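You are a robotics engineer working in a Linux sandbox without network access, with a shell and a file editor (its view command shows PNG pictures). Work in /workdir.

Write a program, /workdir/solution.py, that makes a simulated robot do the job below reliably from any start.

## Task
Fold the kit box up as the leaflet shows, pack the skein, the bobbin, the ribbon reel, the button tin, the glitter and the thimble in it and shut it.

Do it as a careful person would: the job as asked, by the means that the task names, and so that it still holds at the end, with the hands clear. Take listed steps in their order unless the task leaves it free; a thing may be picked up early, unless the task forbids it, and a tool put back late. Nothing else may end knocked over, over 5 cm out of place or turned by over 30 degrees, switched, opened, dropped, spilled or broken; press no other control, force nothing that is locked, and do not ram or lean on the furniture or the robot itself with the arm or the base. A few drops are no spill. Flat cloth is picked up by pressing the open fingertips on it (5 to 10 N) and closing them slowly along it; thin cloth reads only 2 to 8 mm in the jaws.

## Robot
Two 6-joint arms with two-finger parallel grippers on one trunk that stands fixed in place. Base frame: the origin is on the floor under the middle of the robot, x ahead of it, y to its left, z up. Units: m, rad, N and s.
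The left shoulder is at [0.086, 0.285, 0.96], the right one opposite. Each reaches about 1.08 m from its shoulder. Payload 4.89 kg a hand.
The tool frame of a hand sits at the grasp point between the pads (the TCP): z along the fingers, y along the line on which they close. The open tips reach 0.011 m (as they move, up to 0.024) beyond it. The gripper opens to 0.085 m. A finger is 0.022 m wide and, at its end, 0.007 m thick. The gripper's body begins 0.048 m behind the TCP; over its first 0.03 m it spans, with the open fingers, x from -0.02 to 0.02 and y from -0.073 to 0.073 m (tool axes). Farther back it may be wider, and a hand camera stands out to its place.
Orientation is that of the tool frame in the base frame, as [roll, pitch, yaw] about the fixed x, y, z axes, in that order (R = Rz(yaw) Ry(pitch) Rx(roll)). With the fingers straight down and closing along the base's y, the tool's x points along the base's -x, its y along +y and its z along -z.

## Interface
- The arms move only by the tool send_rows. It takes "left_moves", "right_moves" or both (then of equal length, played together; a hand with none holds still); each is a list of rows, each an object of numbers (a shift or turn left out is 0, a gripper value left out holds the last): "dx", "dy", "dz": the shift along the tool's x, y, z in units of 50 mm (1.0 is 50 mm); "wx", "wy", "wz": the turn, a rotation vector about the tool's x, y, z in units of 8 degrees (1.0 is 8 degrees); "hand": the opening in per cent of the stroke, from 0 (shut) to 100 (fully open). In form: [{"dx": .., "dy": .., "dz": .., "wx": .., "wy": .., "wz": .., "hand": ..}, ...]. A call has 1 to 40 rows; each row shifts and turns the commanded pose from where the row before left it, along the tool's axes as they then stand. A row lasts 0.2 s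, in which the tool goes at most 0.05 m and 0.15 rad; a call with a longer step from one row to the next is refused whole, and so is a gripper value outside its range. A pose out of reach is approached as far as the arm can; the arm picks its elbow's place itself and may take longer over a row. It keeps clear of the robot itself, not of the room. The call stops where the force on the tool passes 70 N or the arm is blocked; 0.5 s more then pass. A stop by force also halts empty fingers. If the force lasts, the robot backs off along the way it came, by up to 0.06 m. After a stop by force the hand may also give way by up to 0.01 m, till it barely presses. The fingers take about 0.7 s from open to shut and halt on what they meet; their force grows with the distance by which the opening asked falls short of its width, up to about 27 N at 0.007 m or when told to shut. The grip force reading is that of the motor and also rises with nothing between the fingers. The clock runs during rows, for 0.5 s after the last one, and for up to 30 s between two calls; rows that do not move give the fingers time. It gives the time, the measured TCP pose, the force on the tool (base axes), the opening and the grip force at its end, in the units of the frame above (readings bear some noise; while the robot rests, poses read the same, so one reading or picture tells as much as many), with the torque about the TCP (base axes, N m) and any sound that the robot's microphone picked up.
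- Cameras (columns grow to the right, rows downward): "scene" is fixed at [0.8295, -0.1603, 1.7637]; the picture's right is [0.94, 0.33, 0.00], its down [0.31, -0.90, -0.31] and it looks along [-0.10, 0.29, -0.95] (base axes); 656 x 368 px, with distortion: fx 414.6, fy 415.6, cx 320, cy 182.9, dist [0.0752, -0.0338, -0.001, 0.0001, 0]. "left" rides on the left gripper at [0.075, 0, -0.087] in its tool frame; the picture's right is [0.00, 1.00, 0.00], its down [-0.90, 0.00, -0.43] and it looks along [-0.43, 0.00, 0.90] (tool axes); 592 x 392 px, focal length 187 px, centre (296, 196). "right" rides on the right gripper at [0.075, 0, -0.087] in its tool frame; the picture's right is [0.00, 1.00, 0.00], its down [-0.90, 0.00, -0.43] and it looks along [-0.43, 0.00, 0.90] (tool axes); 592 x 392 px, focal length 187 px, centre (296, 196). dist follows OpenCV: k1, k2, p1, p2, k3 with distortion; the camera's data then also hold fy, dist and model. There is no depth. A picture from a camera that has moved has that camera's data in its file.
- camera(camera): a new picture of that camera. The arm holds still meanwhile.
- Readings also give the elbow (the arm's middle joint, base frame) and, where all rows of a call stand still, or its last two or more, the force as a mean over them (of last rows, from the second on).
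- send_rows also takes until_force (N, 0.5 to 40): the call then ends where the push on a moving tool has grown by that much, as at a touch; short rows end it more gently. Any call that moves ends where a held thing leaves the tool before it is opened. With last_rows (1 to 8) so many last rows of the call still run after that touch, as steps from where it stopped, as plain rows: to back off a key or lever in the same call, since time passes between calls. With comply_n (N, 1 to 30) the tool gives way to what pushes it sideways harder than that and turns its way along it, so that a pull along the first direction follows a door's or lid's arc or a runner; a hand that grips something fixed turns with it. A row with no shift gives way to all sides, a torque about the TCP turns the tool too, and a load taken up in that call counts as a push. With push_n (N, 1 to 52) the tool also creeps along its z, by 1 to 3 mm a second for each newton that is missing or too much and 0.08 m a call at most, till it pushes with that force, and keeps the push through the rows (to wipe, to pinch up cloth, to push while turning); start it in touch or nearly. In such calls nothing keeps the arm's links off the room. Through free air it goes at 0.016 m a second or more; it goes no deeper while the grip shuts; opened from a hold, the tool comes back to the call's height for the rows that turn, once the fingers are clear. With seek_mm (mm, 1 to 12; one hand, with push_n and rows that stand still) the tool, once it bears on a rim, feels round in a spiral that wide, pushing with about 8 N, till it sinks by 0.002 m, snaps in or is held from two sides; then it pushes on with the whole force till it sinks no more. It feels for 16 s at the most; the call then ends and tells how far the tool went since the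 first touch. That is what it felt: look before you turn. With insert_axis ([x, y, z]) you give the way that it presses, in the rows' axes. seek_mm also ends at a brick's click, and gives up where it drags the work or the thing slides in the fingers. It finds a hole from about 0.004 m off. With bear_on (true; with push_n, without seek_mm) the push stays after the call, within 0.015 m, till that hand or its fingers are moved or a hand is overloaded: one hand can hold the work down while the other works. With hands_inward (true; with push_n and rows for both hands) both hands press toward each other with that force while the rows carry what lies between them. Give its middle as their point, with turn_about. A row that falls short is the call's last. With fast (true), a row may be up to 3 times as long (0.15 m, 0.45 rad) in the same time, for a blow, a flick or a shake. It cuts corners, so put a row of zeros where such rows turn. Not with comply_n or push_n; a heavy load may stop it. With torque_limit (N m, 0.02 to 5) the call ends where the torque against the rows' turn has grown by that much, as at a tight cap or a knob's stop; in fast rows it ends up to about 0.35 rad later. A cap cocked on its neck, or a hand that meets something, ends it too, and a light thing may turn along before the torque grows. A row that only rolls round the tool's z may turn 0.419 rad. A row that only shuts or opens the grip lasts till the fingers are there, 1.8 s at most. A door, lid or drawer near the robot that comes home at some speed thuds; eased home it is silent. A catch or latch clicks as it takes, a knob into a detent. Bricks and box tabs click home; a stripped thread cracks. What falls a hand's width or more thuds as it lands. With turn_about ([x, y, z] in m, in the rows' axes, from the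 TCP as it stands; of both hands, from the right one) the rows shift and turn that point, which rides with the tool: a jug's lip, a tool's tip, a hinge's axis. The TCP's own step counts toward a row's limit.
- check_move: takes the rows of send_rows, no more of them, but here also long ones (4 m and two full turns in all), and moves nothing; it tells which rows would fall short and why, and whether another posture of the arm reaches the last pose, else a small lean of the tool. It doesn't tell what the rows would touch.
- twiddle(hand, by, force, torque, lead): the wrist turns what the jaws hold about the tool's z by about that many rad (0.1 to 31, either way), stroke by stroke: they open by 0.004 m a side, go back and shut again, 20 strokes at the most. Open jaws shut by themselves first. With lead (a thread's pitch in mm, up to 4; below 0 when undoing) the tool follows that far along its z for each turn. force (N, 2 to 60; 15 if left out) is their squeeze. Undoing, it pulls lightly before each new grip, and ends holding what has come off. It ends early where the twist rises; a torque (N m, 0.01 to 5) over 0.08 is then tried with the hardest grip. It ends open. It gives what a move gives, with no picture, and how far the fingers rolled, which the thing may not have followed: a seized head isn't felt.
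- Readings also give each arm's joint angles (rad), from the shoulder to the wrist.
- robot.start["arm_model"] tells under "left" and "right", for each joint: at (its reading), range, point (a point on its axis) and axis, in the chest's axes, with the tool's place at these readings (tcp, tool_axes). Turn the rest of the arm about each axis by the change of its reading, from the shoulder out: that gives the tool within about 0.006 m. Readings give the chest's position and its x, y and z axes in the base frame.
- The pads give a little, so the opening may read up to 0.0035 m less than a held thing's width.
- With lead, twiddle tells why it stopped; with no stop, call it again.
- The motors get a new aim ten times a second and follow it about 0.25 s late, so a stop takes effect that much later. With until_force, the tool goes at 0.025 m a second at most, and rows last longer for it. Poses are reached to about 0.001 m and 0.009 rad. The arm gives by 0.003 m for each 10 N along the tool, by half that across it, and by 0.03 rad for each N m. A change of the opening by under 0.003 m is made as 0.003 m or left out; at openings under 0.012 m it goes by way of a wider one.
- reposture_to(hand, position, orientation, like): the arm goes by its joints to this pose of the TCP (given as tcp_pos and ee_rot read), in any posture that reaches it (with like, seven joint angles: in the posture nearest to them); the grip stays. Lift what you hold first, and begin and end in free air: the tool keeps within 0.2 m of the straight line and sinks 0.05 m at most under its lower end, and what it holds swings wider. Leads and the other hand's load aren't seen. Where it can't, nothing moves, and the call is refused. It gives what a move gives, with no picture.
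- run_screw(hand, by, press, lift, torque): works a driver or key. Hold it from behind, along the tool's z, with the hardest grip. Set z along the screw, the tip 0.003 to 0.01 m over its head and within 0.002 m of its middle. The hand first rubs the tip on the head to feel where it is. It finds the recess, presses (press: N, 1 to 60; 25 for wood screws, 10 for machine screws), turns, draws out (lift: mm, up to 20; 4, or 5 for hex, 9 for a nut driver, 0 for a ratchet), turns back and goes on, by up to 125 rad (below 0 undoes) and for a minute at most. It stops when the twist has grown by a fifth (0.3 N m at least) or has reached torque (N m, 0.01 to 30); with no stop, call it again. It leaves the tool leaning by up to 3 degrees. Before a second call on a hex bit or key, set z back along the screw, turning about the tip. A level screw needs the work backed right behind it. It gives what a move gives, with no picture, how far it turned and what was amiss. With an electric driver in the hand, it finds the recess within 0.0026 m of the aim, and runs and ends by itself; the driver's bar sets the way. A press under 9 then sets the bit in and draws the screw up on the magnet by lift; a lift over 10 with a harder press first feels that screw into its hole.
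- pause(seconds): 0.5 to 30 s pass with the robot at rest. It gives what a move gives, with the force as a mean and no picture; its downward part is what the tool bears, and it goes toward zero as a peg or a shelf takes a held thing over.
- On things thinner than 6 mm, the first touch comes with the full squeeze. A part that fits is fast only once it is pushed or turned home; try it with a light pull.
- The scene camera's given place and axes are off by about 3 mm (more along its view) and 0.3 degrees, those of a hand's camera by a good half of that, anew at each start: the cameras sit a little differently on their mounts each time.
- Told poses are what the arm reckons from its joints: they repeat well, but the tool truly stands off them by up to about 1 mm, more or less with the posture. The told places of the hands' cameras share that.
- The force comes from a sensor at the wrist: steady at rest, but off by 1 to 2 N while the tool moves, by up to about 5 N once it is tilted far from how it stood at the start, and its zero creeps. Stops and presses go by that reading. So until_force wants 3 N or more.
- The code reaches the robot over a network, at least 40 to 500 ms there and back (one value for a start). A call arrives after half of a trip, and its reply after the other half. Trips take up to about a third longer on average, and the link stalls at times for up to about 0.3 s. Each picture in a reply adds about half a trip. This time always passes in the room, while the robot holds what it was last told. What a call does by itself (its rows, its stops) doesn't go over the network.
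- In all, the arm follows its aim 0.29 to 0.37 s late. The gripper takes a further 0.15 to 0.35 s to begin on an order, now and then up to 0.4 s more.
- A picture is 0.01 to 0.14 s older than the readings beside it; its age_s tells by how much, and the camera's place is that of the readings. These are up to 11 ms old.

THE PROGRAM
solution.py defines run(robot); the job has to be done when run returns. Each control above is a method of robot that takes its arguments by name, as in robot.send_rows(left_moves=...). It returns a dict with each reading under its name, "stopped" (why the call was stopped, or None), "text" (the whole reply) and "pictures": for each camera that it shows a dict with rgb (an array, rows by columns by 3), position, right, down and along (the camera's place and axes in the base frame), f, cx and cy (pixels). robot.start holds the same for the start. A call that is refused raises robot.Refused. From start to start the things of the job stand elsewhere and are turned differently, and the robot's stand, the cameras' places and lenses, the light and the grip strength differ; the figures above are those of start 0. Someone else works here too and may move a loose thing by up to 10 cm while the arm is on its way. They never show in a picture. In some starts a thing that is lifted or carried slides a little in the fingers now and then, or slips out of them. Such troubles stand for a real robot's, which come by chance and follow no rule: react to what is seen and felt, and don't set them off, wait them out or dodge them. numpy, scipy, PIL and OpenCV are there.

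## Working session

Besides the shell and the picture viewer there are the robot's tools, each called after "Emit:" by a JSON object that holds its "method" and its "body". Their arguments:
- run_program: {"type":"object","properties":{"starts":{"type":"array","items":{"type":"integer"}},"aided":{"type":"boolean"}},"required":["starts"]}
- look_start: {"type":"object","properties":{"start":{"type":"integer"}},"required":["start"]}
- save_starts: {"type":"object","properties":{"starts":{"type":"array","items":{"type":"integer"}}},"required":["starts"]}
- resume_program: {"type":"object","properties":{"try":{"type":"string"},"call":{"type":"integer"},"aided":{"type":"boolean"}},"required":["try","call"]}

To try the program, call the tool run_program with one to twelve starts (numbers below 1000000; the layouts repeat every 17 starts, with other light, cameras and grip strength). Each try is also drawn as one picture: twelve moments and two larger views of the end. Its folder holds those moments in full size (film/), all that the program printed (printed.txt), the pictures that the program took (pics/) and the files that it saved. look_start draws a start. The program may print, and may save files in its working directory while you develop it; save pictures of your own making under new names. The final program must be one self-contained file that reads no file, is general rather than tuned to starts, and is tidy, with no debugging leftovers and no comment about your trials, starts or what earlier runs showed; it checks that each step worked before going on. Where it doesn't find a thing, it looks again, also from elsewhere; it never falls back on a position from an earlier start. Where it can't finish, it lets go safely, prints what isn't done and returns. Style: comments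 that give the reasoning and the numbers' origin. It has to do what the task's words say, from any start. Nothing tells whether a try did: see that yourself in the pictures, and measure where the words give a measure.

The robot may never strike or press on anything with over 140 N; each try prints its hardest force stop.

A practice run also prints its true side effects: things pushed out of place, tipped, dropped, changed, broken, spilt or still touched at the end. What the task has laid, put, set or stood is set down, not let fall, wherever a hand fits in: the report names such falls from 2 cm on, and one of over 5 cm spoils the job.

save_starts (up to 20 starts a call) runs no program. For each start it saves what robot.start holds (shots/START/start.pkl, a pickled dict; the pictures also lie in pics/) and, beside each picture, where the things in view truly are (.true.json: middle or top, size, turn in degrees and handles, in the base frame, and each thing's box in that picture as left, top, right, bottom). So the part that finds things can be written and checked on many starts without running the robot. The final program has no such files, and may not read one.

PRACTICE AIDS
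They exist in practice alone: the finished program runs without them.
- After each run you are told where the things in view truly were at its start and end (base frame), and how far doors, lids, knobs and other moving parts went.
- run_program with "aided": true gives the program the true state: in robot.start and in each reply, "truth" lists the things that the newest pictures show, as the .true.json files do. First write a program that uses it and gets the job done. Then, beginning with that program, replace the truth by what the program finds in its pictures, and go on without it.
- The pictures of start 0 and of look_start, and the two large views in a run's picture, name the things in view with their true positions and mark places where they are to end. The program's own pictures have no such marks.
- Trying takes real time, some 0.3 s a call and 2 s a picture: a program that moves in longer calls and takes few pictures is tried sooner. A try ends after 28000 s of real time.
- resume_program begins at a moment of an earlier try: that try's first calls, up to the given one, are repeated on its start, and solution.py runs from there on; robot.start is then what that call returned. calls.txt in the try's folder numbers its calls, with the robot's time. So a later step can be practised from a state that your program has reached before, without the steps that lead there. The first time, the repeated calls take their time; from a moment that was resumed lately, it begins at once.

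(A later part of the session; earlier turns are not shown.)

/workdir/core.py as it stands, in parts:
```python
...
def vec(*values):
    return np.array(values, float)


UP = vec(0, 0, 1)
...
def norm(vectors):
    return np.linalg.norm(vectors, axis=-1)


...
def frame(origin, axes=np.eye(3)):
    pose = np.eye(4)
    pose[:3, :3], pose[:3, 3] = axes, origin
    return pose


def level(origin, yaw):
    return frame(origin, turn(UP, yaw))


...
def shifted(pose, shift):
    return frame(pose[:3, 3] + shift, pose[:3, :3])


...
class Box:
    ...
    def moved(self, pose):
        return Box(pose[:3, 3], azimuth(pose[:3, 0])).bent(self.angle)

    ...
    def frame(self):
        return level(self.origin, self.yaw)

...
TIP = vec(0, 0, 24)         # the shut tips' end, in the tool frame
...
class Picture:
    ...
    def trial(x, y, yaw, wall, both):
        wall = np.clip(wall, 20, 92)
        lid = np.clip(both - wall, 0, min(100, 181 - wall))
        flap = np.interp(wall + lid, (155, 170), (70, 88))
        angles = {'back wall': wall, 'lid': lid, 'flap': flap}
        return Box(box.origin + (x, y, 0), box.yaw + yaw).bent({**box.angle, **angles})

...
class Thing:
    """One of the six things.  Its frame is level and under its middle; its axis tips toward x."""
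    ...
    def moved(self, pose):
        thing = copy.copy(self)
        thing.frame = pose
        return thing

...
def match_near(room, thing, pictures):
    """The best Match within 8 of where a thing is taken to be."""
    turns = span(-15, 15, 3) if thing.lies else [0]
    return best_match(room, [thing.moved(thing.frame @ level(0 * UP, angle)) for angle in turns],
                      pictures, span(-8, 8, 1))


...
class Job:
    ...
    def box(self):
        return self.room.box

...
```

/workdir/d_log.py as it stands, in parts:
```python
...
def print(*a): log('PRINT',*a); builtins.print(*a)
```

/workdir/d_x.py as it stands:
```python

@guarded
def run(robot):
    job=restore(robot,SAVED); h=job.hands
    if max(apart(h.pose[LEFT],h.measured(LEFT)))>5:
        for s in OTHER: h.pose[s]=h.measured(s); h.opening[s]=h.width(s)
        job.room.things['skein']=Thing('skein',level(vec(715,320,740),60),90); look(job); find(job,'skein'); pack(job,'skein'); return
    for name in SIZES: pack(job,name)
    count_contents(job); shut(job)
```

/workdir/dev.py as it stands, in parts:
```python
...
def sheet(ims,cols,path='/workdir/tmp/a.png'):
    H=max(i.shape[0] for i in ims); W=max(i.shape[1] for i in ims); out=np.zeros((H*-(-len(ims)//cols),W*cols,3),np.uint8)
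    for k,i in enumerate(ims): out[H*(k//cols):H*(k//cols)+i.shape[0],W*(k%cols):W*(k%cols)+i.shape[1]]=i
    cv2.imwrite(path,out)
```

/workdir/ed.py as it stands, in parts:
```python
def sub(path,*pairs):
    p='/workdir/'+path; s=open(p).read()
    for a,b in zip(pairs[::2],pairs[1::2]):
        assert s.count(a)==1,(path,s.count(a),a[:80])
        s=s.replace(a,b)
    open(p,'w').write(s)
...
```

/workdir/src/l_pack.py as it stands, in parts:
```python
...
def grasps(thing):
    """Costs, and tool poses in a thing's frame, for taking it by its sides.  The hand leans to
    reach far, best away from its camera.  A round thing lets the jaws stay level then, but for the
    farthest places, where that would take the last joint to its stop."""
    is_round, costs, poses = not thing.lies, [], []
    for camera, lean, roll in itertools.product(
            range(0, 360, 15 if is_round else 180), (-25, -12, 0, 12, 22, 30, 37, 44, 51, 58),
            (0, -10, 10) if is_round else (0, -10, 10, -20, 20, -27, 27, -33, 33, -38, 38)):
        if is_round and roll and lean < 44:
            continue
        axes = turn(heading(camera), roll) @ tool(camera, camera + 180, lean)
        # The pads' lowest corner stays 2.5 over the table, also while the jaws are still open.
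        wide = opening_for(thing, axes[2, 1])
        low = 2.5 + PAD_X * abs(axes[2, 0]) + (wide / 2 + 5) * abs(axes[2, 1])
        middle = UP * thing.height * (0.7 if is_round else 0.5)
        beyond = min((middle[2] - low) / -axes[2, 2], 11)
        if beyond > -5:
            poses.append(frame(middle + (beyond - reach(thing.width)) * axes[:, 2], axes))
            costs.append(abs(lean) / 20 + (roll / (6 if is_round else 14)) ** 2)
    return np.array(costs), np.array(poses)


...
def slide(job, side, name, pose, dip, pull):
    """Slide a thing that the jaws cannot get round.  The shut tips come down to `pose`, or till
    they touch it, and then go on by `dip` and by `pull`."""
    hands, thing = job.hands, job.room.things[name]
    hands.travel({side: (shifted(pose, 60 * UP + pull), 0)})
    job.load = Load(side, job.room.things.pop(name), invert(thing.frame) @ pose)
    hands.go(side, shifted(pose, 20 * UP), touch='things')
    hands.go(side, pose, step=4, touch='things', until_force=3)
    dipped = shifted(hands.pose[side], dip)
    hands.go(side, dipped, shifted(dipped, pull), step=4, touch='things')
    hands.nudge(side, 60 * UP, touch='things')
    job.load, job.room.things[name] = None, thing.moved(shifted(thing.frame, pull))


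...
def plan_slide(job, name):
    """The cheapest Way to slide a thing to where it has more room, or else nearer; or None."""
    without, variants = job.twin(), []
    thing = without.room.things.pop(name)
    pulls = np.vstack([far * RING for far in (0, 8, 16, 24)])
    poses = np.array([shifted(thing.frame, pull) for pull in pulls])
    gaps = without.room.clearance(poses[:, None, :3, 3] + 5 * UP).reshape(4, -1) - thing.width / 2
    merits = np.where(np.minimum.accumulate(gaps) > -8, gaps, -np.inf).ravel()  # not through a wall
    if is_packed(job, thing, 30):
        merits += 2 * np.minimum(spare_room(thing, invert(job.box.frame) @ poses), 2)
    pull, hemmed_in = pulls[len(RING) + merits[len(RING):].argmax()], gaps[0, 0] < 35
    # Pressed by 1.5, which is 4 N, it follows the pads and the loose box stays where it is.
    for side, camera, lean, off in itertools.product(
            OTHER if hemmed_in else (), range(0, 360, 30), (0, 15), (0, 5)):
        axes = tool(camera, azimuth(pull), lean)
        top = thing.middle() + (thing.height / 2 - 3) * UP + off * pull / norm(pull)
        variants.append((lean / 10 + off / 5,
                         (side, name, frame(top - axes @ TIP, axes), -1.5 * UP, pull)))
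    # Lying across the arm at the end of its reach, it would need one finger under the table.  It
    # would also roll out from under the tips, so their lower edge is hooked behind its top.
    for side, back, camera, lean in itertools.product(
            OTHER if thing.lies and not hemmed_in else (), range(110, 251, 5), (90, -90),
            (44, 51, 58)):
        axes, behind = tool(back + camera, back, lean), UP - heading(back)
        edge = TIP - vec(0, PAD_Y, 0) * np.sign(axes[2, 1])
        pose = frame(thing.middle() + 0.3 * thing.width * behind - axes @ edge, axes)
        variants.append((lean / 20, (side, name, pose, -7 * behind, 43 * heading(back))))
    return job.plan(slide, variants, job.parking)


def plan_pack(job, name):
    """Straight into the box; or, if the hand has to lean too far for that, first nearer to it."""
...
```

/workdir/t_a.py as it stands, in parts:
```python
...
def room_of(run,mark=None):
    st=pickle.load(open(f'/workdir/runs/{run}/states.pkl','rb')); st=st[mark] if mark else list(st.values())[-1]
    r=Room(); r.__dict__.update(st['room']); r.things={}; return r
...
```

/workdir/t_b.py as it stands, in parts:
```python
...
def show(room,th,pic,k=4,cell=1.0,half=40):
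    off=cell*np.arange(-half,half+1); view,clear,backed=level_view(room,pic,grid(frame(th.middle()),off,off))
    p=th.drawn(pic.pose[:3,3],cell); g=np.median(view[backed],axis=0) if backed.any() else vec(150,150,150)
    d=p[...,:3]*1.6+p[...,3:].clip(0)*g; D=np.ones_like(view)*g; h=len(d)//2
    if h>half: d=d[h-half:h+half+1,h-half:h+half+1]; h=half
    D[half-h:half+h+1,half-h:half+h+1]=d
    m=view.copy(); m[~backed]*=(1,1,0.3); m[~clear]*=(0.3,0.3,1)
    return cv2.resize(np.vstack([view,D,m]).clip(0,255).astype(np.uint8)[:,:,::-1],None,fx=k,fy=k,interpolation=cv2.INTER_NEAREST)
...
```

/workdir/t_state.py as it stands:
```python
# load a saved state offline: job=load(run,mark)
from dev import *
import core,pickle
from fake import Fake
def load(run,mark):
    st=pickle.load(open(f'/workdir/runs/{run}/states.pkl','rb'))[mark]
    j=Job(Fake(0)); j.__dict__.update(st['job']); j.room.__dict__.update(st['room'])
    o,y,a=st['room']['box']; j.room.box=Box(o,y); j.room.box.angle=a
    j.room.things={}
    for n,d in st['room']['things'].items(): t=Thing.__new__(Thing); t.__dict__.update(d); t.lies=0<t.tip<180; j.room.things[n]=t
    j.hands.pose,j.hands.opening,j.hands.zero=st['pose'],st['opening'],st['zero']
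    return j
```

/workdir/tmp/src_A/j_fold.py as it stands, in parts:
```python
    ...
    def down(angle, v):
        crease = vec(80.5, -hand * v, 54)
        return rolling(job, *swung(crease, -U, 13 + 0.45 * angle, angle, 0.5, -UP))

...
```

Emit:
{"method": "resume_program", "body": {"try": "078_start69", "call": 485, "aided": true}}

```text
start 69: the program ran to its end; ended at 982 s after 61 calls; force stops 0; side effects: glitter was let fall 5 cm into its place; picture: runs/081_start69/film.png
truly, at the start (base frame, m): kit box middle [0.568, 0.358, 0.741], turned 86.0 degrees; skein middle [0.978, 0.419, 0.756], turned -134.0 degrees; kit box inside top [0.566, 0.359, 0.743], turned 86.0 degrees; bobbin middle [1.035, 0.231, 0.753], turned 42.0 degrees; ribbon reel middle [0.863, 0.223, 0.749], turned 67.0 degrees; button tin middle [0.846, 0.441, 0.75], turned -95.0 degrees; glitter middle [0.884, 0.356, 0.752], turned 25.0 degrees; thimble middle [0.828, 0.34, 0.751], turned -145.0 degrees; leaflet middle [0.673, 0.725, 0.873], turned 2.0 degrees; kit box right side middle [0.575, 0.475, 0.741], turned to 0.0 degrees (shut 90.0, open 0.0); kit box right back ear middle [0.463, 0.482, 0.741], turned to 0.0 degrees (shut 90.0, open 0.0); kit box right front ear middle [0.687, 0.468, 0.741], turned to -0.0 degrees (shut 90.0, open 0.0); kit box left side middle [0.561, 0.241, 0.741], turned to 0.0 degrees (shut 90.0, open 0.0); kit box left front ear middle [0.673, 0.235, 0.741], turned to -0.0 degrees (shut 90.0, open 0.0); kit box right lid wing middle [0.352, 0.479, 0.741], turned to 0.0 degrees (shut 90.0, open 0.0); kit box back wall middle [0.456, 0.365, 0.741], turned to -0.0 degrees (shut 90.0, open 0.0)
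truly, at the end (base frame, m): kit box inside top [0.521, 0.301, 0.743], turned 141.0 degrees; kit box wall top middle [0.575, 0.367, 0.792], turned to 92.1 degrees (shut 90.0, open 0.0); kit box lid middle [0.518, 0.297, 0.791], turned to 93.2 degrees (shut 90.0, open 0.0); kit box inner wall middle [0.573, 0.364, 0.767], turned to 87.1 degrees (shut 90.0, open 0.0); kit box front wall middle [0.577, 0.369, 0.767], turned to 89.4 degrees (shut 90.0, open 0.0); kit box right lid wing middle [0.453, 0.354, 0.771], turned to 91.4 degrees (shut 90.0, open 0.0); kit box right side middle [0.451, 0.36, 0.767], turned to 89.5 degrees (shut 90.0, open 0.0); kit box left lid wing middle [0.587, 0.244, 0.771], turned to 89.6 degrees (shut 90.0, open 0.0); kit box left side middle [0.593, 0.244, 0.767], turned to 90.0 degrees (shut 90.0, open 0.0); kit box back wall middle [0.467, 0.234, 0.767], turned to 87.7 degrees (shut 90.0, open 0.0); leaflet middle [0.673, 0.725, 0.873], turned 2.0 degrees
truly, parts that move: kit box right side turns from 90 (shut) to 0 (open) degrees: 0 at the start, 0 to 159.7 on the way, 89.5 at the end; kit box right back ear turns from 90 (shut) to 0 (open) degrees: 0 at the start, -74.4 to 161.8 on the way, 90.8 at the end; kit box right front ear turns from 90 (shut) to 0 (open) degrees: -0 at the start, -74.4 to 160.7 on the way, 89.6 at the end; kit box left side turns from 90 (shut) to 0 (open) degrees: 0 at the start, 0 to 159 on the way, 90 at the end; kit box left front ear turns from 90 (shut) to 0 (open) degrees: -0 at the start, -72.1 to 161.8 on the way, 89.6 at the end; kit box right lid wing turns from 90 (shut) to 0 (open) degrees: 0 at the start, 0 to 158 on the way, 91.4 at the end; kit box back wall turns from 90 (shut) to 0 (open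) degrees: -0 at the start, -0.2 to 90.5 on the way, 87.7 at the end; kit box front wall turns from 90 (shut) to 0 (open) degrees: -0 at the start, -0 to 90.6 on the way, 89.4 at the end
```

```bash
cd /workdir; for r in 079_start67 081_start69; do grep -A14 "begin.*slide" runs/$r/log.txt | grep -v "off \|near\|pic " | cut -c1-130 | head -22; grep "found\|PRINT" runs/$r/log.txt| cut -c1-130; echo; done; grep "begin\|found\|PRINT\|near" runs/080_start62/log.txt | grep -v look_from | head -40 | cut -c1-130
```

```text
    begin 1.5 slide ['left', 'glitter', '', '', ''] least 16 
432 t813 L[46.7  7.3 81.3] F[ 0.  0. -0.] w0.0  
    TRUE skein [608. 252. 759.] inbox [-3.4 31.9 19.2] yaw 116.0 tilt 0
    TRUE bobbin [636. 266. 756.] inbox [27.9 31.8 16.2] yaw 14.0 tilt 0
    TRUE ribbon reel [643. 174. 752.] inbox [ -7.2 -53.5  12.2] yaw 86.0 tilt 0
    TRUE button tin [679. 217. 753.] inbox [ 44.3 -31.3  13.2] yaw -28.0 tilt 0
    TRUE glitter [674. 267. 755.] inbox [62.3 15.6 15.2] yaw 177.0 tilt 0
    TRUE thimble [836. 118. 751.] inbox [ 140.  -190.4   11.2] yaw -77.0 tilt 0
--
    begin 1.5 slide ['left', 'glitter', '', '', ''] least 16 
436 t819 L[46.6  7.5 81.2] F[0. 0. 1.] w0.0  
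437 t820 L[59.9 16.5 41.6] F[-0.  0. -0.] w0.0  
438 t822 L[59.3 16.5 26.5] F[-0. -0.  1.] w0.0 STOP stopped in row 5 (left hand): the force on the tool changed by as much as w 
439 t824 L[47.6  7.8 26.4] F[0. 0. 4.] w0.0  
440 t825 L[46.2  7.8 84.6] F[-0. -0. -0.] w0.0  
    begin 0.1 look_from ['left', ''] least 85 
441 t827 L[ 46.3   7.8 150.7] F[-0. -1. -0.] w85.0  
    TRUE glitter [667. 255. 755.] inbox [50.6  8.  15.2] yaw 177.0 tilt 0
    found glitter [669.1 256.7] tip 0 yaw 0 inbox [53.3  8.6]  err 3
    found glitter [672.1 266.6] tip 0 yaw 0 inbox [60.4 16.1]  err 2
    found glitter [669.1 256.7] tip 0 yaw 0 inbox [53.3  8.6]  err 3
    found thimble [834.1 117.4] tip 0 yaw 0 inbox [ 138.  -190.1]  err 2
    found thimble [568.9 244.5] tip 0 yaw 27 inbox [-43.4  42.4]  err 1

    begin 1.2 slide ['left', 'thimble', '', '', ''] least 26 
486 t872 L[-52.5  55.2  76. ] F[-1.  0.  0.] w0.0  
    TRUE skein [592. 256. 760.] inbox [-1.5 29.6 20.4] yaw 86.0 tilt 42
    TRUE bobbin [640. 261. 756.] inbox [46.3 36.5 16.4] yaw 27.0 tilt 0
    TRUE ribbon reel [585. 173. 752.] inbox [ -5.1 -53.6  12.4] yaw 76.0 tilt 0
    TRUE button tin [634. 193. 753.] inbox [ 43.  -31.7  13.4] yaw -84.0 tilt 0
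    TRUE glitter [542. 220. 755.] inbox [-50.   -8.4  15.4] yaw 5.0 tilt 0
    TRUE thimble [544. 303. 752.] inbox [-51.3  74.6  12.4] yaw -79.0 tilt 96
--
    begin 1.0 slide ['left', 'thimble', '', '', ''] least 29 
488 t874 L[-49.7  54.1  75.9] F[-0. -0. -0.] w0.0  
    begin 1.0 slide ['left', 'thimble', '', '', ''] least 29 
490 t876 L[-50.1  69.6  36.3] F[0. 0. 0.] w0.0  
491 t878 L[-50.2  69.6  21.3] F[0. 0. 0.] w0.0 STOP stopped in row 5 (left hand): the force on the tool changed by as much as w 
492 t880 L[-49.7  54.7  20.9] F[-1.  1.  2.] w0.0  
493 t881 L[-50.2  53.8  79.4] F[ 1.  0. -1.] w0.0  
    begin 0.1 look_from ['left', ''] least 85 
494 t882 L[-50.3  59.7 148.7] F[ 1. -0. -1.] w85.0  
    TRUE skein [596. 251. 760.] inbox [ 2.7 24.8 20.4] yaw 85.0 tilt 42
    TRUE bobbin [645. 256. 756.] inbox [51.5 31.7 16.4] yaw 27.0 tilt 0
    TRUE ribbon reel [588. 168. 752.] inbox [ -1.9 -58.5  12.4] yaw 75.0 tilt 0
    TRUE button tin [638. 188. 753.] inbox [ 47.2 -36.5  13.4] yaw -84.0 tilt 0
    found thimble [546.3 293.1] tip 90 yaw 147 inbox [-48.6  64.8]  err 1

      near skein 90 0.23/0.8 1
      near skein 90 0.23/0.8 1
      near skein 90 0.36/1.0 1
      near skein 90 0.23/0.8 1
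      near skein 90 0.09/0.9 1
      near skein 45 0.56/0.9 1
      near skein 45 0.46/1.0 1
      near skein 45 0.39/1.0 1
      near skein 45 0.61/1.6 2
      near skein 90 0.22/1.7 2
      near skein 45 0.60/1.6 2
    found skein [723.2 324.1] tip 45 yaw 57 inbox [58.5 59.3]  err 3
    begin 0.0 slide ['left', 'skein', '', '', ''] least 56 
      near thimble 0 0.00/0.9 1
      near thimble 0 0.21/1.0 1
      near thimble 0 0.21/1.0 1
      near thimble 0 0.34/1.0 1
      near thimble 0 0.20/1.0 1
      near thimble 0 0.26/1.0 1
      near thimble 90 0.42/1.0 1
      near thimble 90 0.34/1.0 1
      near thimble 90 0.33/1.0 1
      near thimble 180 0.24/1.0 1
      near thimble 180 0.35/1.0 1
      near thimble 180 0.24/1.0 1
      near thimble 0 0.24/2.0 2
      near thimble 0 0.26/2.0 2
      near thimble 90 0.41/2.0 2
      near thimble 180 0.15/2.0 2
      near thimble 0 0.07/3.0 3
      near thimble 0 0.22/1.0 1
      near thimble 0 0.23/3.0 3
      near thimble 0 0.18/3.0 3
      near thimble 0 0.18/3.0 3
      near thimble 90 0.30/3.0 3
      near thimble 90 0.33/3.0 3
      near thimble 90 0.23/3.0 3
      near thimble 180 0.28/3.0 3
      near thimble 180 0.14/3.0 3
      near thimble 180 0.11/3.0 3
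```

```bash
cd /workdir; grep -n "found\|PRINT\|Trouble\|TRUE thimble" runs/080_start62/log.txt | cut -c1-130; cat > t_f.py <<'EOF'
from t_b import *
E=recs.load('080_start62'); room=room_of('078_start62','fold the back wall')
st=pickle.load(open('runs/078_start62/states.pkl','rb'))['fold the back wall']; print({n:d['frame'][:2,3] for n,d in st['room']['things'].items()})
th=Thing('thimble',level(vec(915,421,740),0),0); ims=[]
for e in E[:40]:
    room.box=e['box']; m=match_near(room,th,[e['pic']])
    if m.views>0.3: print(e['n'],'%.2f/%.2f'%m[1:],end='; '); ims.append(show(room,th,e['pic'],2,1.0,30))
sheet(ims[:14],14)
EOF
export OMP_NUM_THREADS=1 OPENBLAS_NUM_THREADS=1; python t_f.py
```

```text
6:    TRUE thimble [915. 421. 751.] inbox [346.8  44.7  11.2] yaw -44.0 tilt 0
47:    found skein [723.2 324.1] tip 45 yaw 57 inbox [58.5 59.3]  err 3
166:    found thimble [915.4 418.6] tip 0 yaw 0 inbox [178.8 236.5]  err 2
197:    found skein [723.2 323.1] tip 45 yaw 57 inbox [59.  58.4]  err 3
225:    found bobbin [789.8 292.2] tip 0 yaw 0 inbox [132.2  64.6]  err 3
349:    found ribbon reel [892. 235.] tip 0 yaw 0 inbox [249.3  65.4]  err 2
383:    found skein [723.2 322.1] tip 45 yaw 57 inbox [59.5 57.6]  err 4
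440:    found skein [723.1 323.2] tip 45 yaw 54 inbox [58.9 58.4]  err 3
478:    found skein [724.1 322.2] tip 45 yaw 57 inbox [60.2 58. ]  err 4
578:    found skein [723.7 323.8] tip 45 yaw 54 inbox [59.1 59.3]  err 4
614:    found skein [723.7 320.8] tip 45 yaw 57 inbox [60.6 56.7]  err 5
669:    found skein [723.4 321.9] tip 45 yaw 57 inbox [59.8 57.4]  err 3
705:    found skein [724.4 320.9] tip 45 yaw 57 inbox [61.2 57. ]  err 4
761:    found skein [723.1 321.9] tip 45 yaw 54 inbox [59.5 57.3]  err 4
797:    found skein [724.1 320.9] tip 45 yaw 57 inbox [60.9 56.9]  err 4
874:    found skein [723.8 321.9] tip 45 yaw 54 inbox [60.1 57.7]  err 3
910:    found skein [723.8 320.9] tip 45 yaw 57 inbox [60.6 56.8]  err 4
1010:    found skein [723.7 323.8] tip 45 yaw 54 inbox [59.1 59.3]  err 2
1046:    found skein [723.7 320.8] tip 45 yaw 57 inbox [60.6 56.7]  err 4
1100:    found skein [723.4 321.9] tip 45 yaw 54 inbox [59.8 57.4]  err 3
1136:    found skein [723.4 320.9] tip 45 yaw 57 inbox [60.3 56.5]  err 4
1190:    found skein [723.2 321.9] tip 45 yaw 54 inbox [59.6 57.3]  err 3
1226:    found skein [724.2 320.9] tip 45 yaw 57 inbox [61. 57.]  err 4
1284:    found skein [724.  322.1] tip 45 yaw 54 inbox [60.2 57.9]  err 4
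1321:    found skein [724.  321.1] tip 45 yaw 57 inbox [60.7 57. ]  err 4
1375:    found skein [723.7 322.1] tip 45 yaw 54 inbox [60.  57.8]  err 4
{'skein': array([895.03, 344.25]), 'bobbin': array([789.78, 295.25]), 'ribbon reel': array([892.  , 236.74]), 'button tin': array([799., 210.]), 'glitter': array([894.91, 527.5 ]), 'thimble': array([914.78, 420.25])}
432 0.45/0.80; 436 0.29/0.41; 438 0.40/0.51; 440 0.58/0.77; 442 0.60/0.82; 444 0.53/0.67; 448 0.45/0.57; 450 0.59/0.73; 454 0.45/0.57; 462 0.71/1.00; 464 0.32/1.00; 466 0.59/1.00; 468 0.49/0.65; 470 0.54/0.69; 472 0.33/0.52; 474 0.49/0.66; 476 0.45/0.60; 478 0.72/0.98; 480 0.64/0.83; 488 0.56/0.72; 490 0.44/0.60; 502 0.66/1.00; 508 0.50/0.64; 
```

View /workdir/tmp/a.png

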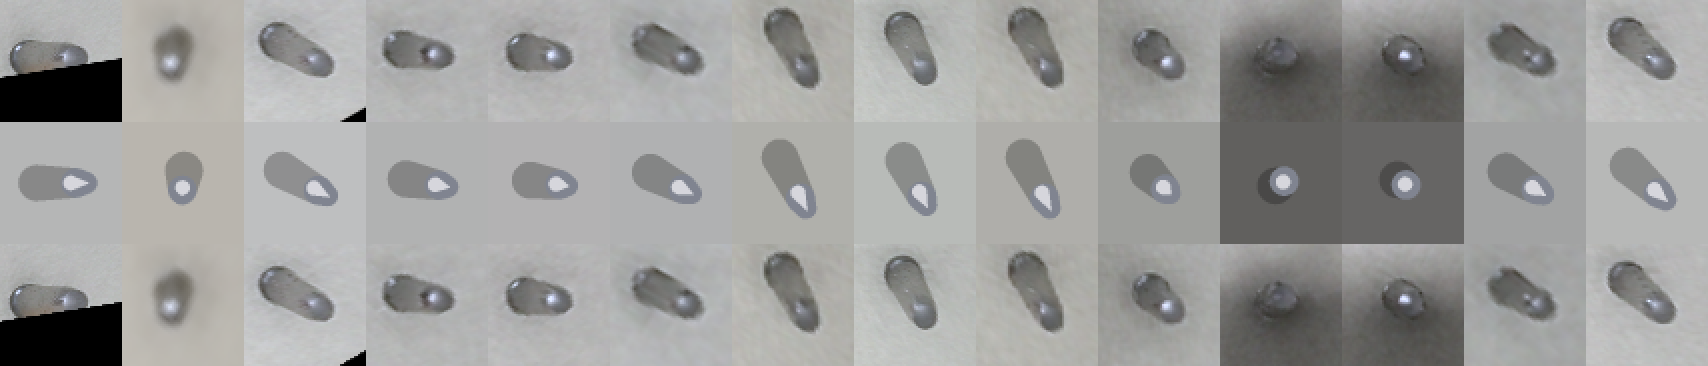

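```bash
cd /workdir; sed -n 384,445p runs/080_start62/log.txt | grep -v "near\|off " | cut -c1-150 | head -30; ls runs/080_start62/pics | sed -n 75,80p
```

```text
    begin 0.2 slide ['left', 'skein', '', '', ''] least 56 
515 t950 L[ 42.3  40.2 123.5] F[-1.  1.  0.] w0.0  
516 t951 L[58.9 57.6 83.1] F[-0. -1.  0.] w0.0  
517 t952 L[59.9 57.5 68.6] F[-0. -1.  0.] w0.0 STOP stopped in row 5 (left hand): the force on the tool changed by as much as w 
518 t954 L[42.  39.7 67.3] F[ 0. -0.  0.] w0.0  
519 t956 L[ 41.6  40.  127.1] F[ 1. -1. -0.] w0.0  
    begin 0.1 look_from ['left', ''] least 85 
520 t957 L[ 42.4  38.9 173. ] F[-0. -1.  0.] w84.8  
    TRUE skein [725. 326. 777.] inbox [59.1 61.8 37.2] yaw 52.0 tilt 51
521   pic left true@[3.3 2.3] 0.7 tilt0 rs=90 rbe=92 ls=90 lbe=92 fw=89 wt=90 iw=89 bw=35
    begin 0.3 look_from ['left', ''] least 85 
522 t966 L[147.1 -52.7 144.4] F[0. 0. 0.] w84.8  
523   pic left true@[3.3 2.3] 0.7 tilt0 rs=90 rbe=92 ls=90 lbe=92 fw=89 wt=90 iw=89 bw=35
    begin 0.1 look_from ['left', ''] least 85 
524 t968 L[145.9 -50.4 144.4] F[ 0. -0. -0.] w84.8  
525   pic left true@[3.3 2.3] 0.7 tilt0 rs=90 rbe=92 ls=90 lbe=92 fw=89 wt=90 bw=35 rw=88
    begin 0.2 look_from ['left', ''] least 85 
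526 t974 L[ 42.3  38.7 172. ] F[ 1.  0. -0.] w84.8  
527   pic left true@[3.3 2.3] 0.7 tilt0 rs=90 rbe=92 ls=90 lbe=92 fw=89 wt=90 iw=89 bw=35
    begin 0.1 look_from ['left', ''] least 85 
528 t993 L[ 62.7  55.1 162.6] F[-1.  0.  0.] w84.8  
529   pic left true@[3.3 2.3] 0.7 tilt0 rs=90 rbe=92 ls=90 lbe=92 fw=89 wt=90 iw=89 bw=35
    begin 0.1 look_from ['left', ''] least 85 
530 t996 L[ 61.4  57.9 162.6] F[ 0. -0. -0.] w84.8  
531   pic left true@[3.3 2.3] 0.7 tilt0 rs=90 rbe=92 ls=90 lbe=92 fw=89 wt=90 iw=89 bw=35
    found skein [723.1 323.2] tip 45 yaw 54 inbox [58.9 58.4]  err 3
    begin 0.0 slide ['left', 'skein', '', '', ''] least 56 
532 t1000 L[ 41.8  39.6 124.3] F[0. 0. 0.] w0.0  
533   pic left true@[3.3 2.3] 0.7 tilt0 rs=90 rbe=92 ls=90 lbe=92 fw=89 wt=90 iw=89 bw=35
460_left.json
460_left.png
462_left.json
462_left.png
465_left.json
465_left.png
```

```bash
cd /workdir; cat > e.py <<'EOF'
from ed import *
p='src/l_pack.py'
sub(p,"""    # Pressed by 1.5, which is 4 N, it follows the pads and the loose box stays where it is.
""","""    # Pressed by 1.5, which is 4 N, it follows the pads.  If it leans, they follow it down.
    sink = norm(pull) * UP * (thing.tip == 45)
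""","""        variants.append((lean / 10 + off / 5,
                         (side, name, frame(top - axes @ TIP, axes), -1.5 * UP, pull)))
""","""        variants.append((lean / 10 + off / 5,
                         (side, name, frame(top - axes @ TIP, axes), -1.5 * UP, pull - sink)))
""","""    job.load, job.room.things[name] = None, thing.moved(shifted(thing.frame, pull))
""","""    job.load, job.room.things[name] = None, thing.moved(shifted(thing.frame, pull * (1, 1, 0)))
""","shifted(pose, 60 * UP + pull)","shifted(pose, 60 * UP + pull * (1, 1, 0))")
EOF
python e.py; awk 'length>100' src/*.py; python emb.py "fold the back wall" 078_start62; python build.py d_log.py d_run.py d_state.py d_x.py
```

```text
[('078_start62', 330)]
```

Emit:
{"method": "resume_program", "body": {"try": "078_start62", "call": 344, "aided": true}}

```text
start 62: the program ran to its end; ended at 1147 s after 184 calls; force stops 0; side effects: skein was let fall 5 cm into its place; picture: runs/082_start62/film.png
truly, at the start (base frame, m): kit box middle [0.549, 0.365, 0.741], turned 101.0 degrees; skein middle [0.895, 0.345, 0.756], turned 115.0 degrees; kit box inside top [0.548, 0.364, 0.743], turned 101.0 degrees; bobbin middle [0.79, 0.295, 0.753], turned -52.0 degrees; ribbon reel middle [0.892, 0.237, 0.749], turned -12.0 degrees; button tin middle [0.799, 0.21, 0.75], turned -106.0 degrees; glitter middle [0.895, 0.527, 0.752], turned 159.0 degrees; thimble middle [0.915, 0.421, 0.751], turned -44.0 degrees; leaflet middle [0.618, 0.68, 0.873], turned 0.0 degrees; kit box right side middle [0.526, 0.48, 0.741], turned to 0.0 degrees (shut 90.0, open 0.0); kit box right front ear middle [0.637, 0.502, 0.741], turned to -0.0 degrees (shut 90.0, open 0.0);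 kit box right back ear middle [0.417, 0.457, 0.741], turned to 0.0 degrees (shut 90.0, open 0.0); kit box front wall middle [0.66, 0.387, 0.741], turned to -0.0 degrees (shut 90.0, open 0.0); kit box back wall middle [0.439, 0.343, 0.741], turned to -0.0 degrees (shut 90.0, open 0.0); kit box right lid wing middle [0.31, 0.426, 0.741], turned to 0.0 degrees (shut 90.0, open 0.0); kit box wall top middle [0.688, 0.393, 0.741], turned to -0.0 degrees (shut 90.0, open 0.0)
truly, at the end (base frame, m): kit box middle [0.654, 0.304, 0.741], turned 61.0 degrees; skein middle [0.728, 0.323, 0.769], turned 45.0 degrees; kit box inside top [0.652, 0.305, 0.743], turned 61.0 degrees; bobbin middle [0.79, 0.295, 0.753], turned -52.0 degrees; ribbon reel middle [0.892, 0.237, 0.749], turned -12.0 degrees; button tin middle [0.799, 0.21, 0.75], turned -106.0 degrees; glitter middle [0.895, 0.527, 0.752], turned 159.0 degrees; thimble middle [0.915, 0.421, 0.751], turned -44.0 degrees; kit box wall top middle [0.727, 0.264, 0.793], turned to 89.8 degrees (shut 90.0, open 0.0); kit box inner wall middle [0.724, 0.265, 0.767], turned to 89.4 degrees (shut 90.0, open 0.0); kit box front wall middle [0.73, 0.262, 0.767], turned to 89.4 degrees (shut 90.0, open 0.0); kit box right side middle [0.698, 0.384, 0.767], turned to 89.1 degrees (shut 90.0, open 0.0); kit box right back ear middle [0.612, 0.399, 0.767], turned to 91.6 degrees (shut 90.0, open 0.0); kit box left side middle [0.61, 0.224, 0.767], turned to 89.8 degrees (shut 90.0, open 0.0); kit box left back ear middle [0.551, 0.288, 0.767], turned to 92.1 degrees (shut 90.0, open 0.0); kit box back wall middle [0.559, 0.356, 0.756], turned to 34.3 degrees (shut 90.0, open 0.0)
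truly, parts that move: kit box right side turns from 90 (shut) to 0 (open) degrees: 0 at the start, 0 to 89.7 on the way, 89.1 at the end; kit box right front ear turns from 90 (shut) to 0 (open) degrees: -0 at the start, -0 to -0 on the way, -0 at the end; kit box right back ear turns from 90 (shut) to 0 (open) degrees: 0 at the start, 0 to 91.7 on the way, 91.6 at the end; kit box front wall turns from 90 (shut) to 0 (open) degrees: -0 at the start, -0 to 89.4 on the way, 89.4 at the end; kit box back wall turns from 90 (shut) to 0 (open) degrees: -0 at the start, -0 to 35 on the way, 34.3 at the end; kit box right lid wing turns from 90 (shut) to 0 (open) degrees: 0 at the start, 0 to 0 on the way, 0 at the end; kit box wall top turns from 90 (shut) to 0 (open) degrees: -0 at the start, -0 to 90.3 on the way, 89.8 at the end; kit box inner wall turns from 90 (shut) to 0 (open) degrees: 88.9 at the start, 88.9 to 89.4 on the way, 89.4 at the end
```

```bash
cd /workdir; grep -v "near\|off \|pic \|look_from" runs/082_start62/log.txt | cut -c1-130 | head -60
```

```text
    TRUE skein [725. 326. 777.] inbox [56.7 59.8 37.4] yaw 53.0 tilt 52
    TRUE bobbin [790. 295. 753.] inbox [128.5  64.5  13.4] yaw -52.0 tilt 0
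    TRUE ribbon reel [892. 237. 749.] inbox [245.9  63.7   9.4] yaw -12.0 tilt 0
    TRUE button tin [799. 210. 750.] inbox [177.9  -5.3  10.4] yaw -106.0 tilt 0
    TRUE glitter [895. 527. 752.] inbox [106.7 318.2  12.4] yaw 159.0 tilt 0
    TRUE thimble [915. 421. 751.] inbox [176.  235.5  11.4] yaw -44.0 tilt 0
    locate 2 0.5 ['237/275'] est@[646.3 301.2 739.6] -29.4 rs=90 rfe=90 rbe=92 ls=90 lfe=90 lbe=92 fw=90 wt=90 iw=90 bw=34 lid=2 f
333 t751 L[ 51.1  50.1 155.4] F[-0. -1. -0.] w84.8  
335 t760 L[ 57.4  56.9 162.8] F[-0. -0.  0.] w84.8  
337 t764 L[ 58.1  62.4 162.5] F[-0. -0.  0.] w84.8  
    found skein [724.4 325.2] tip 45 yaw 51 inbox [56.2 59.3]  err 1
    begin 0.0 slide ['left', 'skein', '', '', ''] least 56 
339 t769 L[ 38.9  42.6 124.9] F[1. 0. 0.] w0.0  
341 t771 L[ 55.8  59.4 172.7] F[-1. -1. -1.] w85.0  
343 t779 L[ 55.9  59.3 172.8] F[1. 0. 0.] w85.0  
    found skein [724.4 325.2] tip 45 yaw 57 inbox [56.2 59.3]  err 1
    begin 0.0 slide ['left', 'skein', '', '', ''] least 56 
345 t782 L[ 38.7  42.4 124.3] F[-0.  0.  0.] w0.0  
346 t783 L[56.2 59.1 84.9] F[-0. -1.  0.] w0.0  
347 t785 L[56.2 59.  70.6] F[-0. -0. -0.] w0.0 STOP stopped in row 5 (left hand): the force on the tool changed by as much as w 
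348 t788 L[39.2 42.7 45. ] F[-0. -0.  0.] w0.0  
349 t789 L[ 39.2  42.8 104.9] F[ 0. -0. -1.] w0.0  
350 t790 L[ 38.8  42.1 172.4] F[ 0. -1. -0.] w85.0  
    TRUE skein [726. 326. 776.] inbox [57.2 60.7 36.4] yaw 51.0 tilt 49
352 t800 L[ 58.8  55.  145.5] F[-0.  0.  0.] w85.0  
354 t803 L[ 56.7  58.1 145.6] F[ 0. -1. -0.] w85.0  
    found skein [725.2 325.3] tip 45 yaw 54 inbox [56.9 59.7]  err 1
    begin 0.0 slide ['left', 'skein', '', '', ''] least 56 
356 t807 L[ 39.7  43.2 124.7] F[ 0.  1. -1.] w0.0  
358 t809 L[ 56.3  59.2 172.5] F[-0.  0.  0.] w85.0  
360 t817 L[ 56.6  59.7 173. ] F[0. 0. 0.] w85.0  
    found skein [725.2 325.3] tip 45 yaw 57 inbox [56.9 59.7]  err 1
    begin 0.0 slide ['left', 'skein', '', '', ''] least 56 
362 t820 L[ 39.8  42.7 125. ] F[0. 0. 1.] w0.0  
363 t822 L[57.  59.7 84.1] F[-0. -1. -1.] w0.0  
364 t823 L[57.2 60.1 67.5] F[-0. -1.  0.] w0.0 STOP stopped in row 5 (left hand): the force on the tool changed by as much as w 
365 t826 L[39.1 42.8 42. ] F[-0. -1.  2.] w0.0  
366 t827 L[ 38.9  42.6 102. ] F[-0. -0. -1.] w0.0  
367 t829 L[ 39.1  42.5 172.8] F[-0.  0. -1.] w85.0  
    TRUE skein [727. 326. 776.] inbox [58.1 61.2 36.4] yaw 48.0 tilt 46
369 t837 L[ 58.8  55.7 145.5] F[-0. -0.  1.] w85.0  
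371 t840 L[ 57.8  58.5 145.4] F[ 1. -1.  0.] w85.0  
    found skein [724.9 325.3] tip 45 yaw 54 inbox [56.6 59.6]  err 2
    begin 0.0 slide ['left', 'skein', '', '', ''] least 56 
373 t844 L[ 39.6  42.8 125. ] F[ 0.  1. -0.] w0.0  
375 t846 L[ 56.4  58.7 173. ] F[-0. -1. -1.] w85.0  
377 t854 L[ 56.6  59.3 173. ] F[0. 0. 1.] w85.0  
    found skein [725.9 325.3] tip 45 yaw 51 inbox [57.5 60.1]  err 1
    begin 0.0 slide ['left', 'skein', '', '', ''] least 56 
379 t857 L[ 38.7  42.6 124.7] F[-0. -0.  0.] w0.0  
380 t858 L[56.2 59.9 84.4] F[-1. -1. -0.] w0.0  
381 t860 L[56.2 59.4 65.4] F[-0.  0.  0.] w0.0 STOP stopped in row 5 (left hand): the force on the tool changed by as much as w 
382 t862 L[38.4 42.1 40.6] F[-0.  0.  4.] w0.0  
383 t864 L[38.7 42.7 99.7] F[-1.  0. -1.] w0.0  
384 t865 L[ 39.3  42.5 172.8] F[ 0.  0. -1.] w85.0  
    TRUE skein [726. 325. 775.] inbox [57.7 59.9 35.4] yaw 47.0 tilt 44
386 t873 L[ 58.7  55.4 144.9] F[-1. -0.  1.] w85.0  
388 t876 L[ 57.   57.3 144.5] F[-0. -1. -1.] w85.0  
    found skein [724.6 324.4] tip 45 yaw 54 inbox [56.8 58.6]  err 2
    begin 0.0 slide ['left', 'skein', '', '', ''] least 56 
```

```bash
cd /workdir; cat > e.py <<'EOF'
from ed import *
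p='src/l_pack.py'
sub(p,"""    # Pressed by 1.5, which is 4 N, it follows the pads.  If it leans, they follow it down.
    sink = norm(pull) * UP * (thing.tip == 45)
""","""    # Pressed by 1.5, which is 4 N, it follows the pads and the loose box hardly does.
""","pull - sink)))","pull)))","shifted(thing.frame, pull * (1, 1, 0))","shifted(thing.frame, pull)","60 * UP + pull * (1, 1, 0)","60 * UP + pull",
"""    is_round, costs, poses = not thing.lies, [], []
""","""    is_round, costs, poses = not thing.lies, [], []
    # What leans on a wall is taken farther down, where the fingers are clear of that.
    middle = UP * thing.height * (0.7 if is_round else 0.5) - (thing.tip == 45) * vec(16, 0, 12)
""","""        middle = UP * thing.height * (0.7 if is_round else 0.5)
        beyond""","        beyond")
EOF
python e.py; awk 'length>100' src/*.py; python build.py d_log.py d_run.py d_state.py d_x.py; cat > t_i.py <<'EOF'
from t_state import *
j=load('078_start62','fold the back wall'); j.room.box.origin[:2]=646.3,301.2; j.room.box.yaw=-29.4
for x,y,a in ((724.4,325.2,51),(725,325,57),(727,327,48)):
    j.room.things['skein']=Thing('skein',level(vec(x,y,740),a),45); w=plan_pack(j,'skein'); print(w.script.__name__,w.cost,w.trial.least)
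EOF
export OMP_NUM_THREADS=1 OPENBLAS_NUM_THREADS=1; python t_i.py
```

```text
fetch 12.774155048041827 15.264020056980023
fetch 18.95702529240149 1.6131370260798121
fetch 12.788037284832646 15.264020056980051
```

```bash
cd /workdir && ls && wc -l src/*.py && cat build.py && cat d_run.py && awk 'length>100' src/*.py
```

```text
build.py
core.py
d_drop.py
d_full.py
d_log.py
d_run.py
d_state.py
d_survey.py
d_topple.py
d_x.py
dev.py
e.py
ed.py
emb.py
fake.py
kin.py
lay.py
lg.sh
lib0.py
mk.py
mont.py
p.sh
pics
recs.py
rooms.pkl
runs
seg.sh
shots
solution.py
src
src_074
src_078
start0
t_a.py
t_b.py
t_c.py
t_d.py
t_data.py
t_dbg.py
t_e.py
t_ear.py
t_edge.py
t_f.py
t_find.py
t_front.py
t_g.py
t_gone.py
t_h.py
t_i.py
t_items0.py
t_land.py
t_lay.py
t_leaf.py
t_lid.py
t_m.py
t_m2.py
t_m3.py
t_m4.py
t_m5.py
t_pack.py
t_pack2.py
t_paint.py
t_place.py
t_plan.py
t_prof.py
t_pry.py
t_reach.py
t_reach2.py
t_reach3.py
t_reach4.py
t_reel.py
t_reloc.py
t_room.py
t_scan.py
t_share.py
t_sph.py
t_state.py
t_table.py
t_th.py
t_tin.py
t_tin0.py
t_w.py
t_x.py
tl.sh
tmp
tools.py
   145 src/a_head.py
   105 src/b_box.py
   116 src/c_arm.py
   412 src/d_hands.py
   368 src/e_see.py
    79 src/f_room.py
   226 src/g_things.py
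   186 src/h_plan.py
   159 src/i_look.py
   292 src/j_fold.py
   181 src/k_steps.py
   265 src/l_pack.py
    76 src/l_shut.py
   221 src/m_job.py
  2831 total
import glob,sys
src=''.join(open(f).read() for f in sorted(glob.glob('/workdir/src/*.py')))
open('/workdir/core.py','w').write(src.rstrip()+'\n')
if len(sys.argv)>1:
    extra=''.join(open(f).read() for f in sys.argv[1:] if f!='final')
    open('/workdir/solution.py','w').write(src.rstrip()+'\n'+extra)


_steps=steps
def steps():
    for purpose,step,args in _steps():
        def wrapped(job,*a,step=step,purpose=purpose):
            JOB[0]=job
            try: step(job,*a)
            except Exception:
                log(traceback.format_exc()); raise
            mark(purpose)
        yield purpose,wrapped,args
_find=find
def find(job,name):
    _find(job,name); t=job.room.things[name]; s=''
    if name in LAST: s=' err %.0f'%norm(t.frame[:2,3]-1000*vec(*LAST[name]['centre'][:2]))
    log('    found',name,t.frame[:2,3],'tip',t.tip,'yaw %.0f'%azimuth(t.frame[:3,0]),'inbox',carry(invert(job.box.frame),t.frame[:3,3])[:2],s)
_near=match_near
def match_near(room,thing,pictures):
    m=_near(room,thing,pictures)
    if m.views>0.5: log('      near',thing.name,thing.tip,'%.2f/%.1f'%m[1:],len(pictures))
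    return m
run=guarded(run)
```

Emit:
{"method": "resume_program", "body": {"try": "078_start62", "call": 344, "aided": true}}

```text
start 62: the program ran to its end; ended at 870 s after 62 calls; force stops 0; side effects: none; picture: runs/083_start62/film.png
truly, at the start (base frame, m): kit box middle [0.549, 0.365, 0.741], turned 101.0 degrees; skein middle [0.895, 0.345, 0.756], turned 115.0 degrees; kit box inside top [0.548, 0.364, 0.743], turned 101.0 degrees; bobbin middle [0.79, 0.295, 0.753], turned -52.0 degrees; ribbon reel middle [0.892, 0.237, 0.749], turned -12.0 degrees; button tin middle [0.799, 0.21, 0.75], turned -106.0 degrees; glitter middle [0.895, 0.527, 0.752], turned 159.0 degrees; thimble middle [0.915, 0.421, 0.751], turned -44.0 degrees; leaflet middle [0.618, 0.68, 0.873], turned 0.0 degrees; kit box right side middle [0.526, 0.48, 0.741], turned to 0.0 degrees (shut 90.0, open 0.0); kit box right front ear middle [0.637, 0.502, 0.741], turned to -0.0 degrees (shut 90.0, open 0.0); kit box right back ear middle [0.417, 0.457, 0.741], turned to 0.0 degrees (shut 90.0, open 0.0); kit box front wall middle [0.66, 0.387, 0.741], turned to -0.0 degrees (shut 90.0, open 0.0); kit box back wall middle [0.439, 0.343, 0.741], turned to -0.0 degrees (shut 90.0, open 0.0); kit box right lid wing middle [0.31, 0.426, 0.741], turned to 0.0 degrees (shut 90.0, open 0.0); kit box wall top middle [0.688, 0.393, 0.741], turned to -0.0 degrees (shut 90.0, open 0.0)
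truly, at the end (base frame, m): kit box middle [0.648, 0.305, 0.741], turned 63.0 degrees; skein middle [0.652, 0.329, 0.759], turned -118.0 degrees; kit box inside top [0.646, 0.306, 0.743], turned 63.0 degrees; bobbin middle [0.79, 0.295, 0.753], turned -52.0 degrees; ribbon reel middle [0.892, 0.237, 0.749], turned -12.0 degrees; button tin middle [0.799, 0.21, 0.75], turned -106.0 degrees; glitter middle [0.895, 0.527, 0.752], turned 159.0 degrees; thimble middle [0.915, 0.421, 0.751], turned -44.0 degrees; kit box left side middle [0.606, 0.223, 0.767], turned to 89.8 degrees (shut 90.0, open 0.0); kit box wall top middle [0.722, 0.267, 0.793], turned to 90.2 degrees (shut 90.0, open 0.0); kit box right side middle [0.69, 0.386, 0.767], turned to 89.7 degrees (shut 90.0, open 0.0); kit box right back ear middle [0.603, 0.398, 0.767], turned to 91.6 degrees (shut 90.0, open 0.0); kit box inner wall middle [0.719, 0.268, 0.767], turned to 89.0 degrees (shut 90.0, open 0.0); kit box front wall middle [0.725, 0.265, 0.767], turned to 89.4 degrees (shut 90.0, open 0.0); kit box left back ear middle [0.546, 0.286, 0.767], turned to 92.1 degrees (shut 90.0, open 0.0); kit box back wall middle [0.552, 0.354, 0.756], turned to 34.2 degrees (shut 90.0, open 0.0)
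truly, parts that move: kit box right side turns from 90 (shut) to 0 (open) degrees: 0 at the start, 0 to 89.7 on the way, 89.7 at the end; kit box right front ear turns from 90 (shut) to 0 (open) degrees: -0 at the start, -0 to 89.6 on the way, 89.6 at the end; kit box right back ear turns from 90 (shut) to 0 (open) degrees: 0 at the start, 0 to 91.7 on the way, 91.6 at the end; kit box front wall turns from 90 (shut) to 0 (open) degrees: -0 at the start, -0 to 89.5 on the way, 89.4 at the end; kit box back wall turns from 90 (shut) to 0 (open) degrees: -0 at the start, -0 to 35 on the way, 34.2 at the end; kit box right lid wing turns from 90 (shut) to 0 (open) degrees: 0 at the start, 0 to 0 on the way, 0 at the end; kit box wall top turns from 90 (shut) to 0 (open) degrees: -0 at the start, -0 to 90.3 on the way, 90.2 at the end; kit box inner wall turns from 90 (shut) to 0 (open) degrees: 88.9 at the start, 88.9 to 89 on the way, 89 at the end
```

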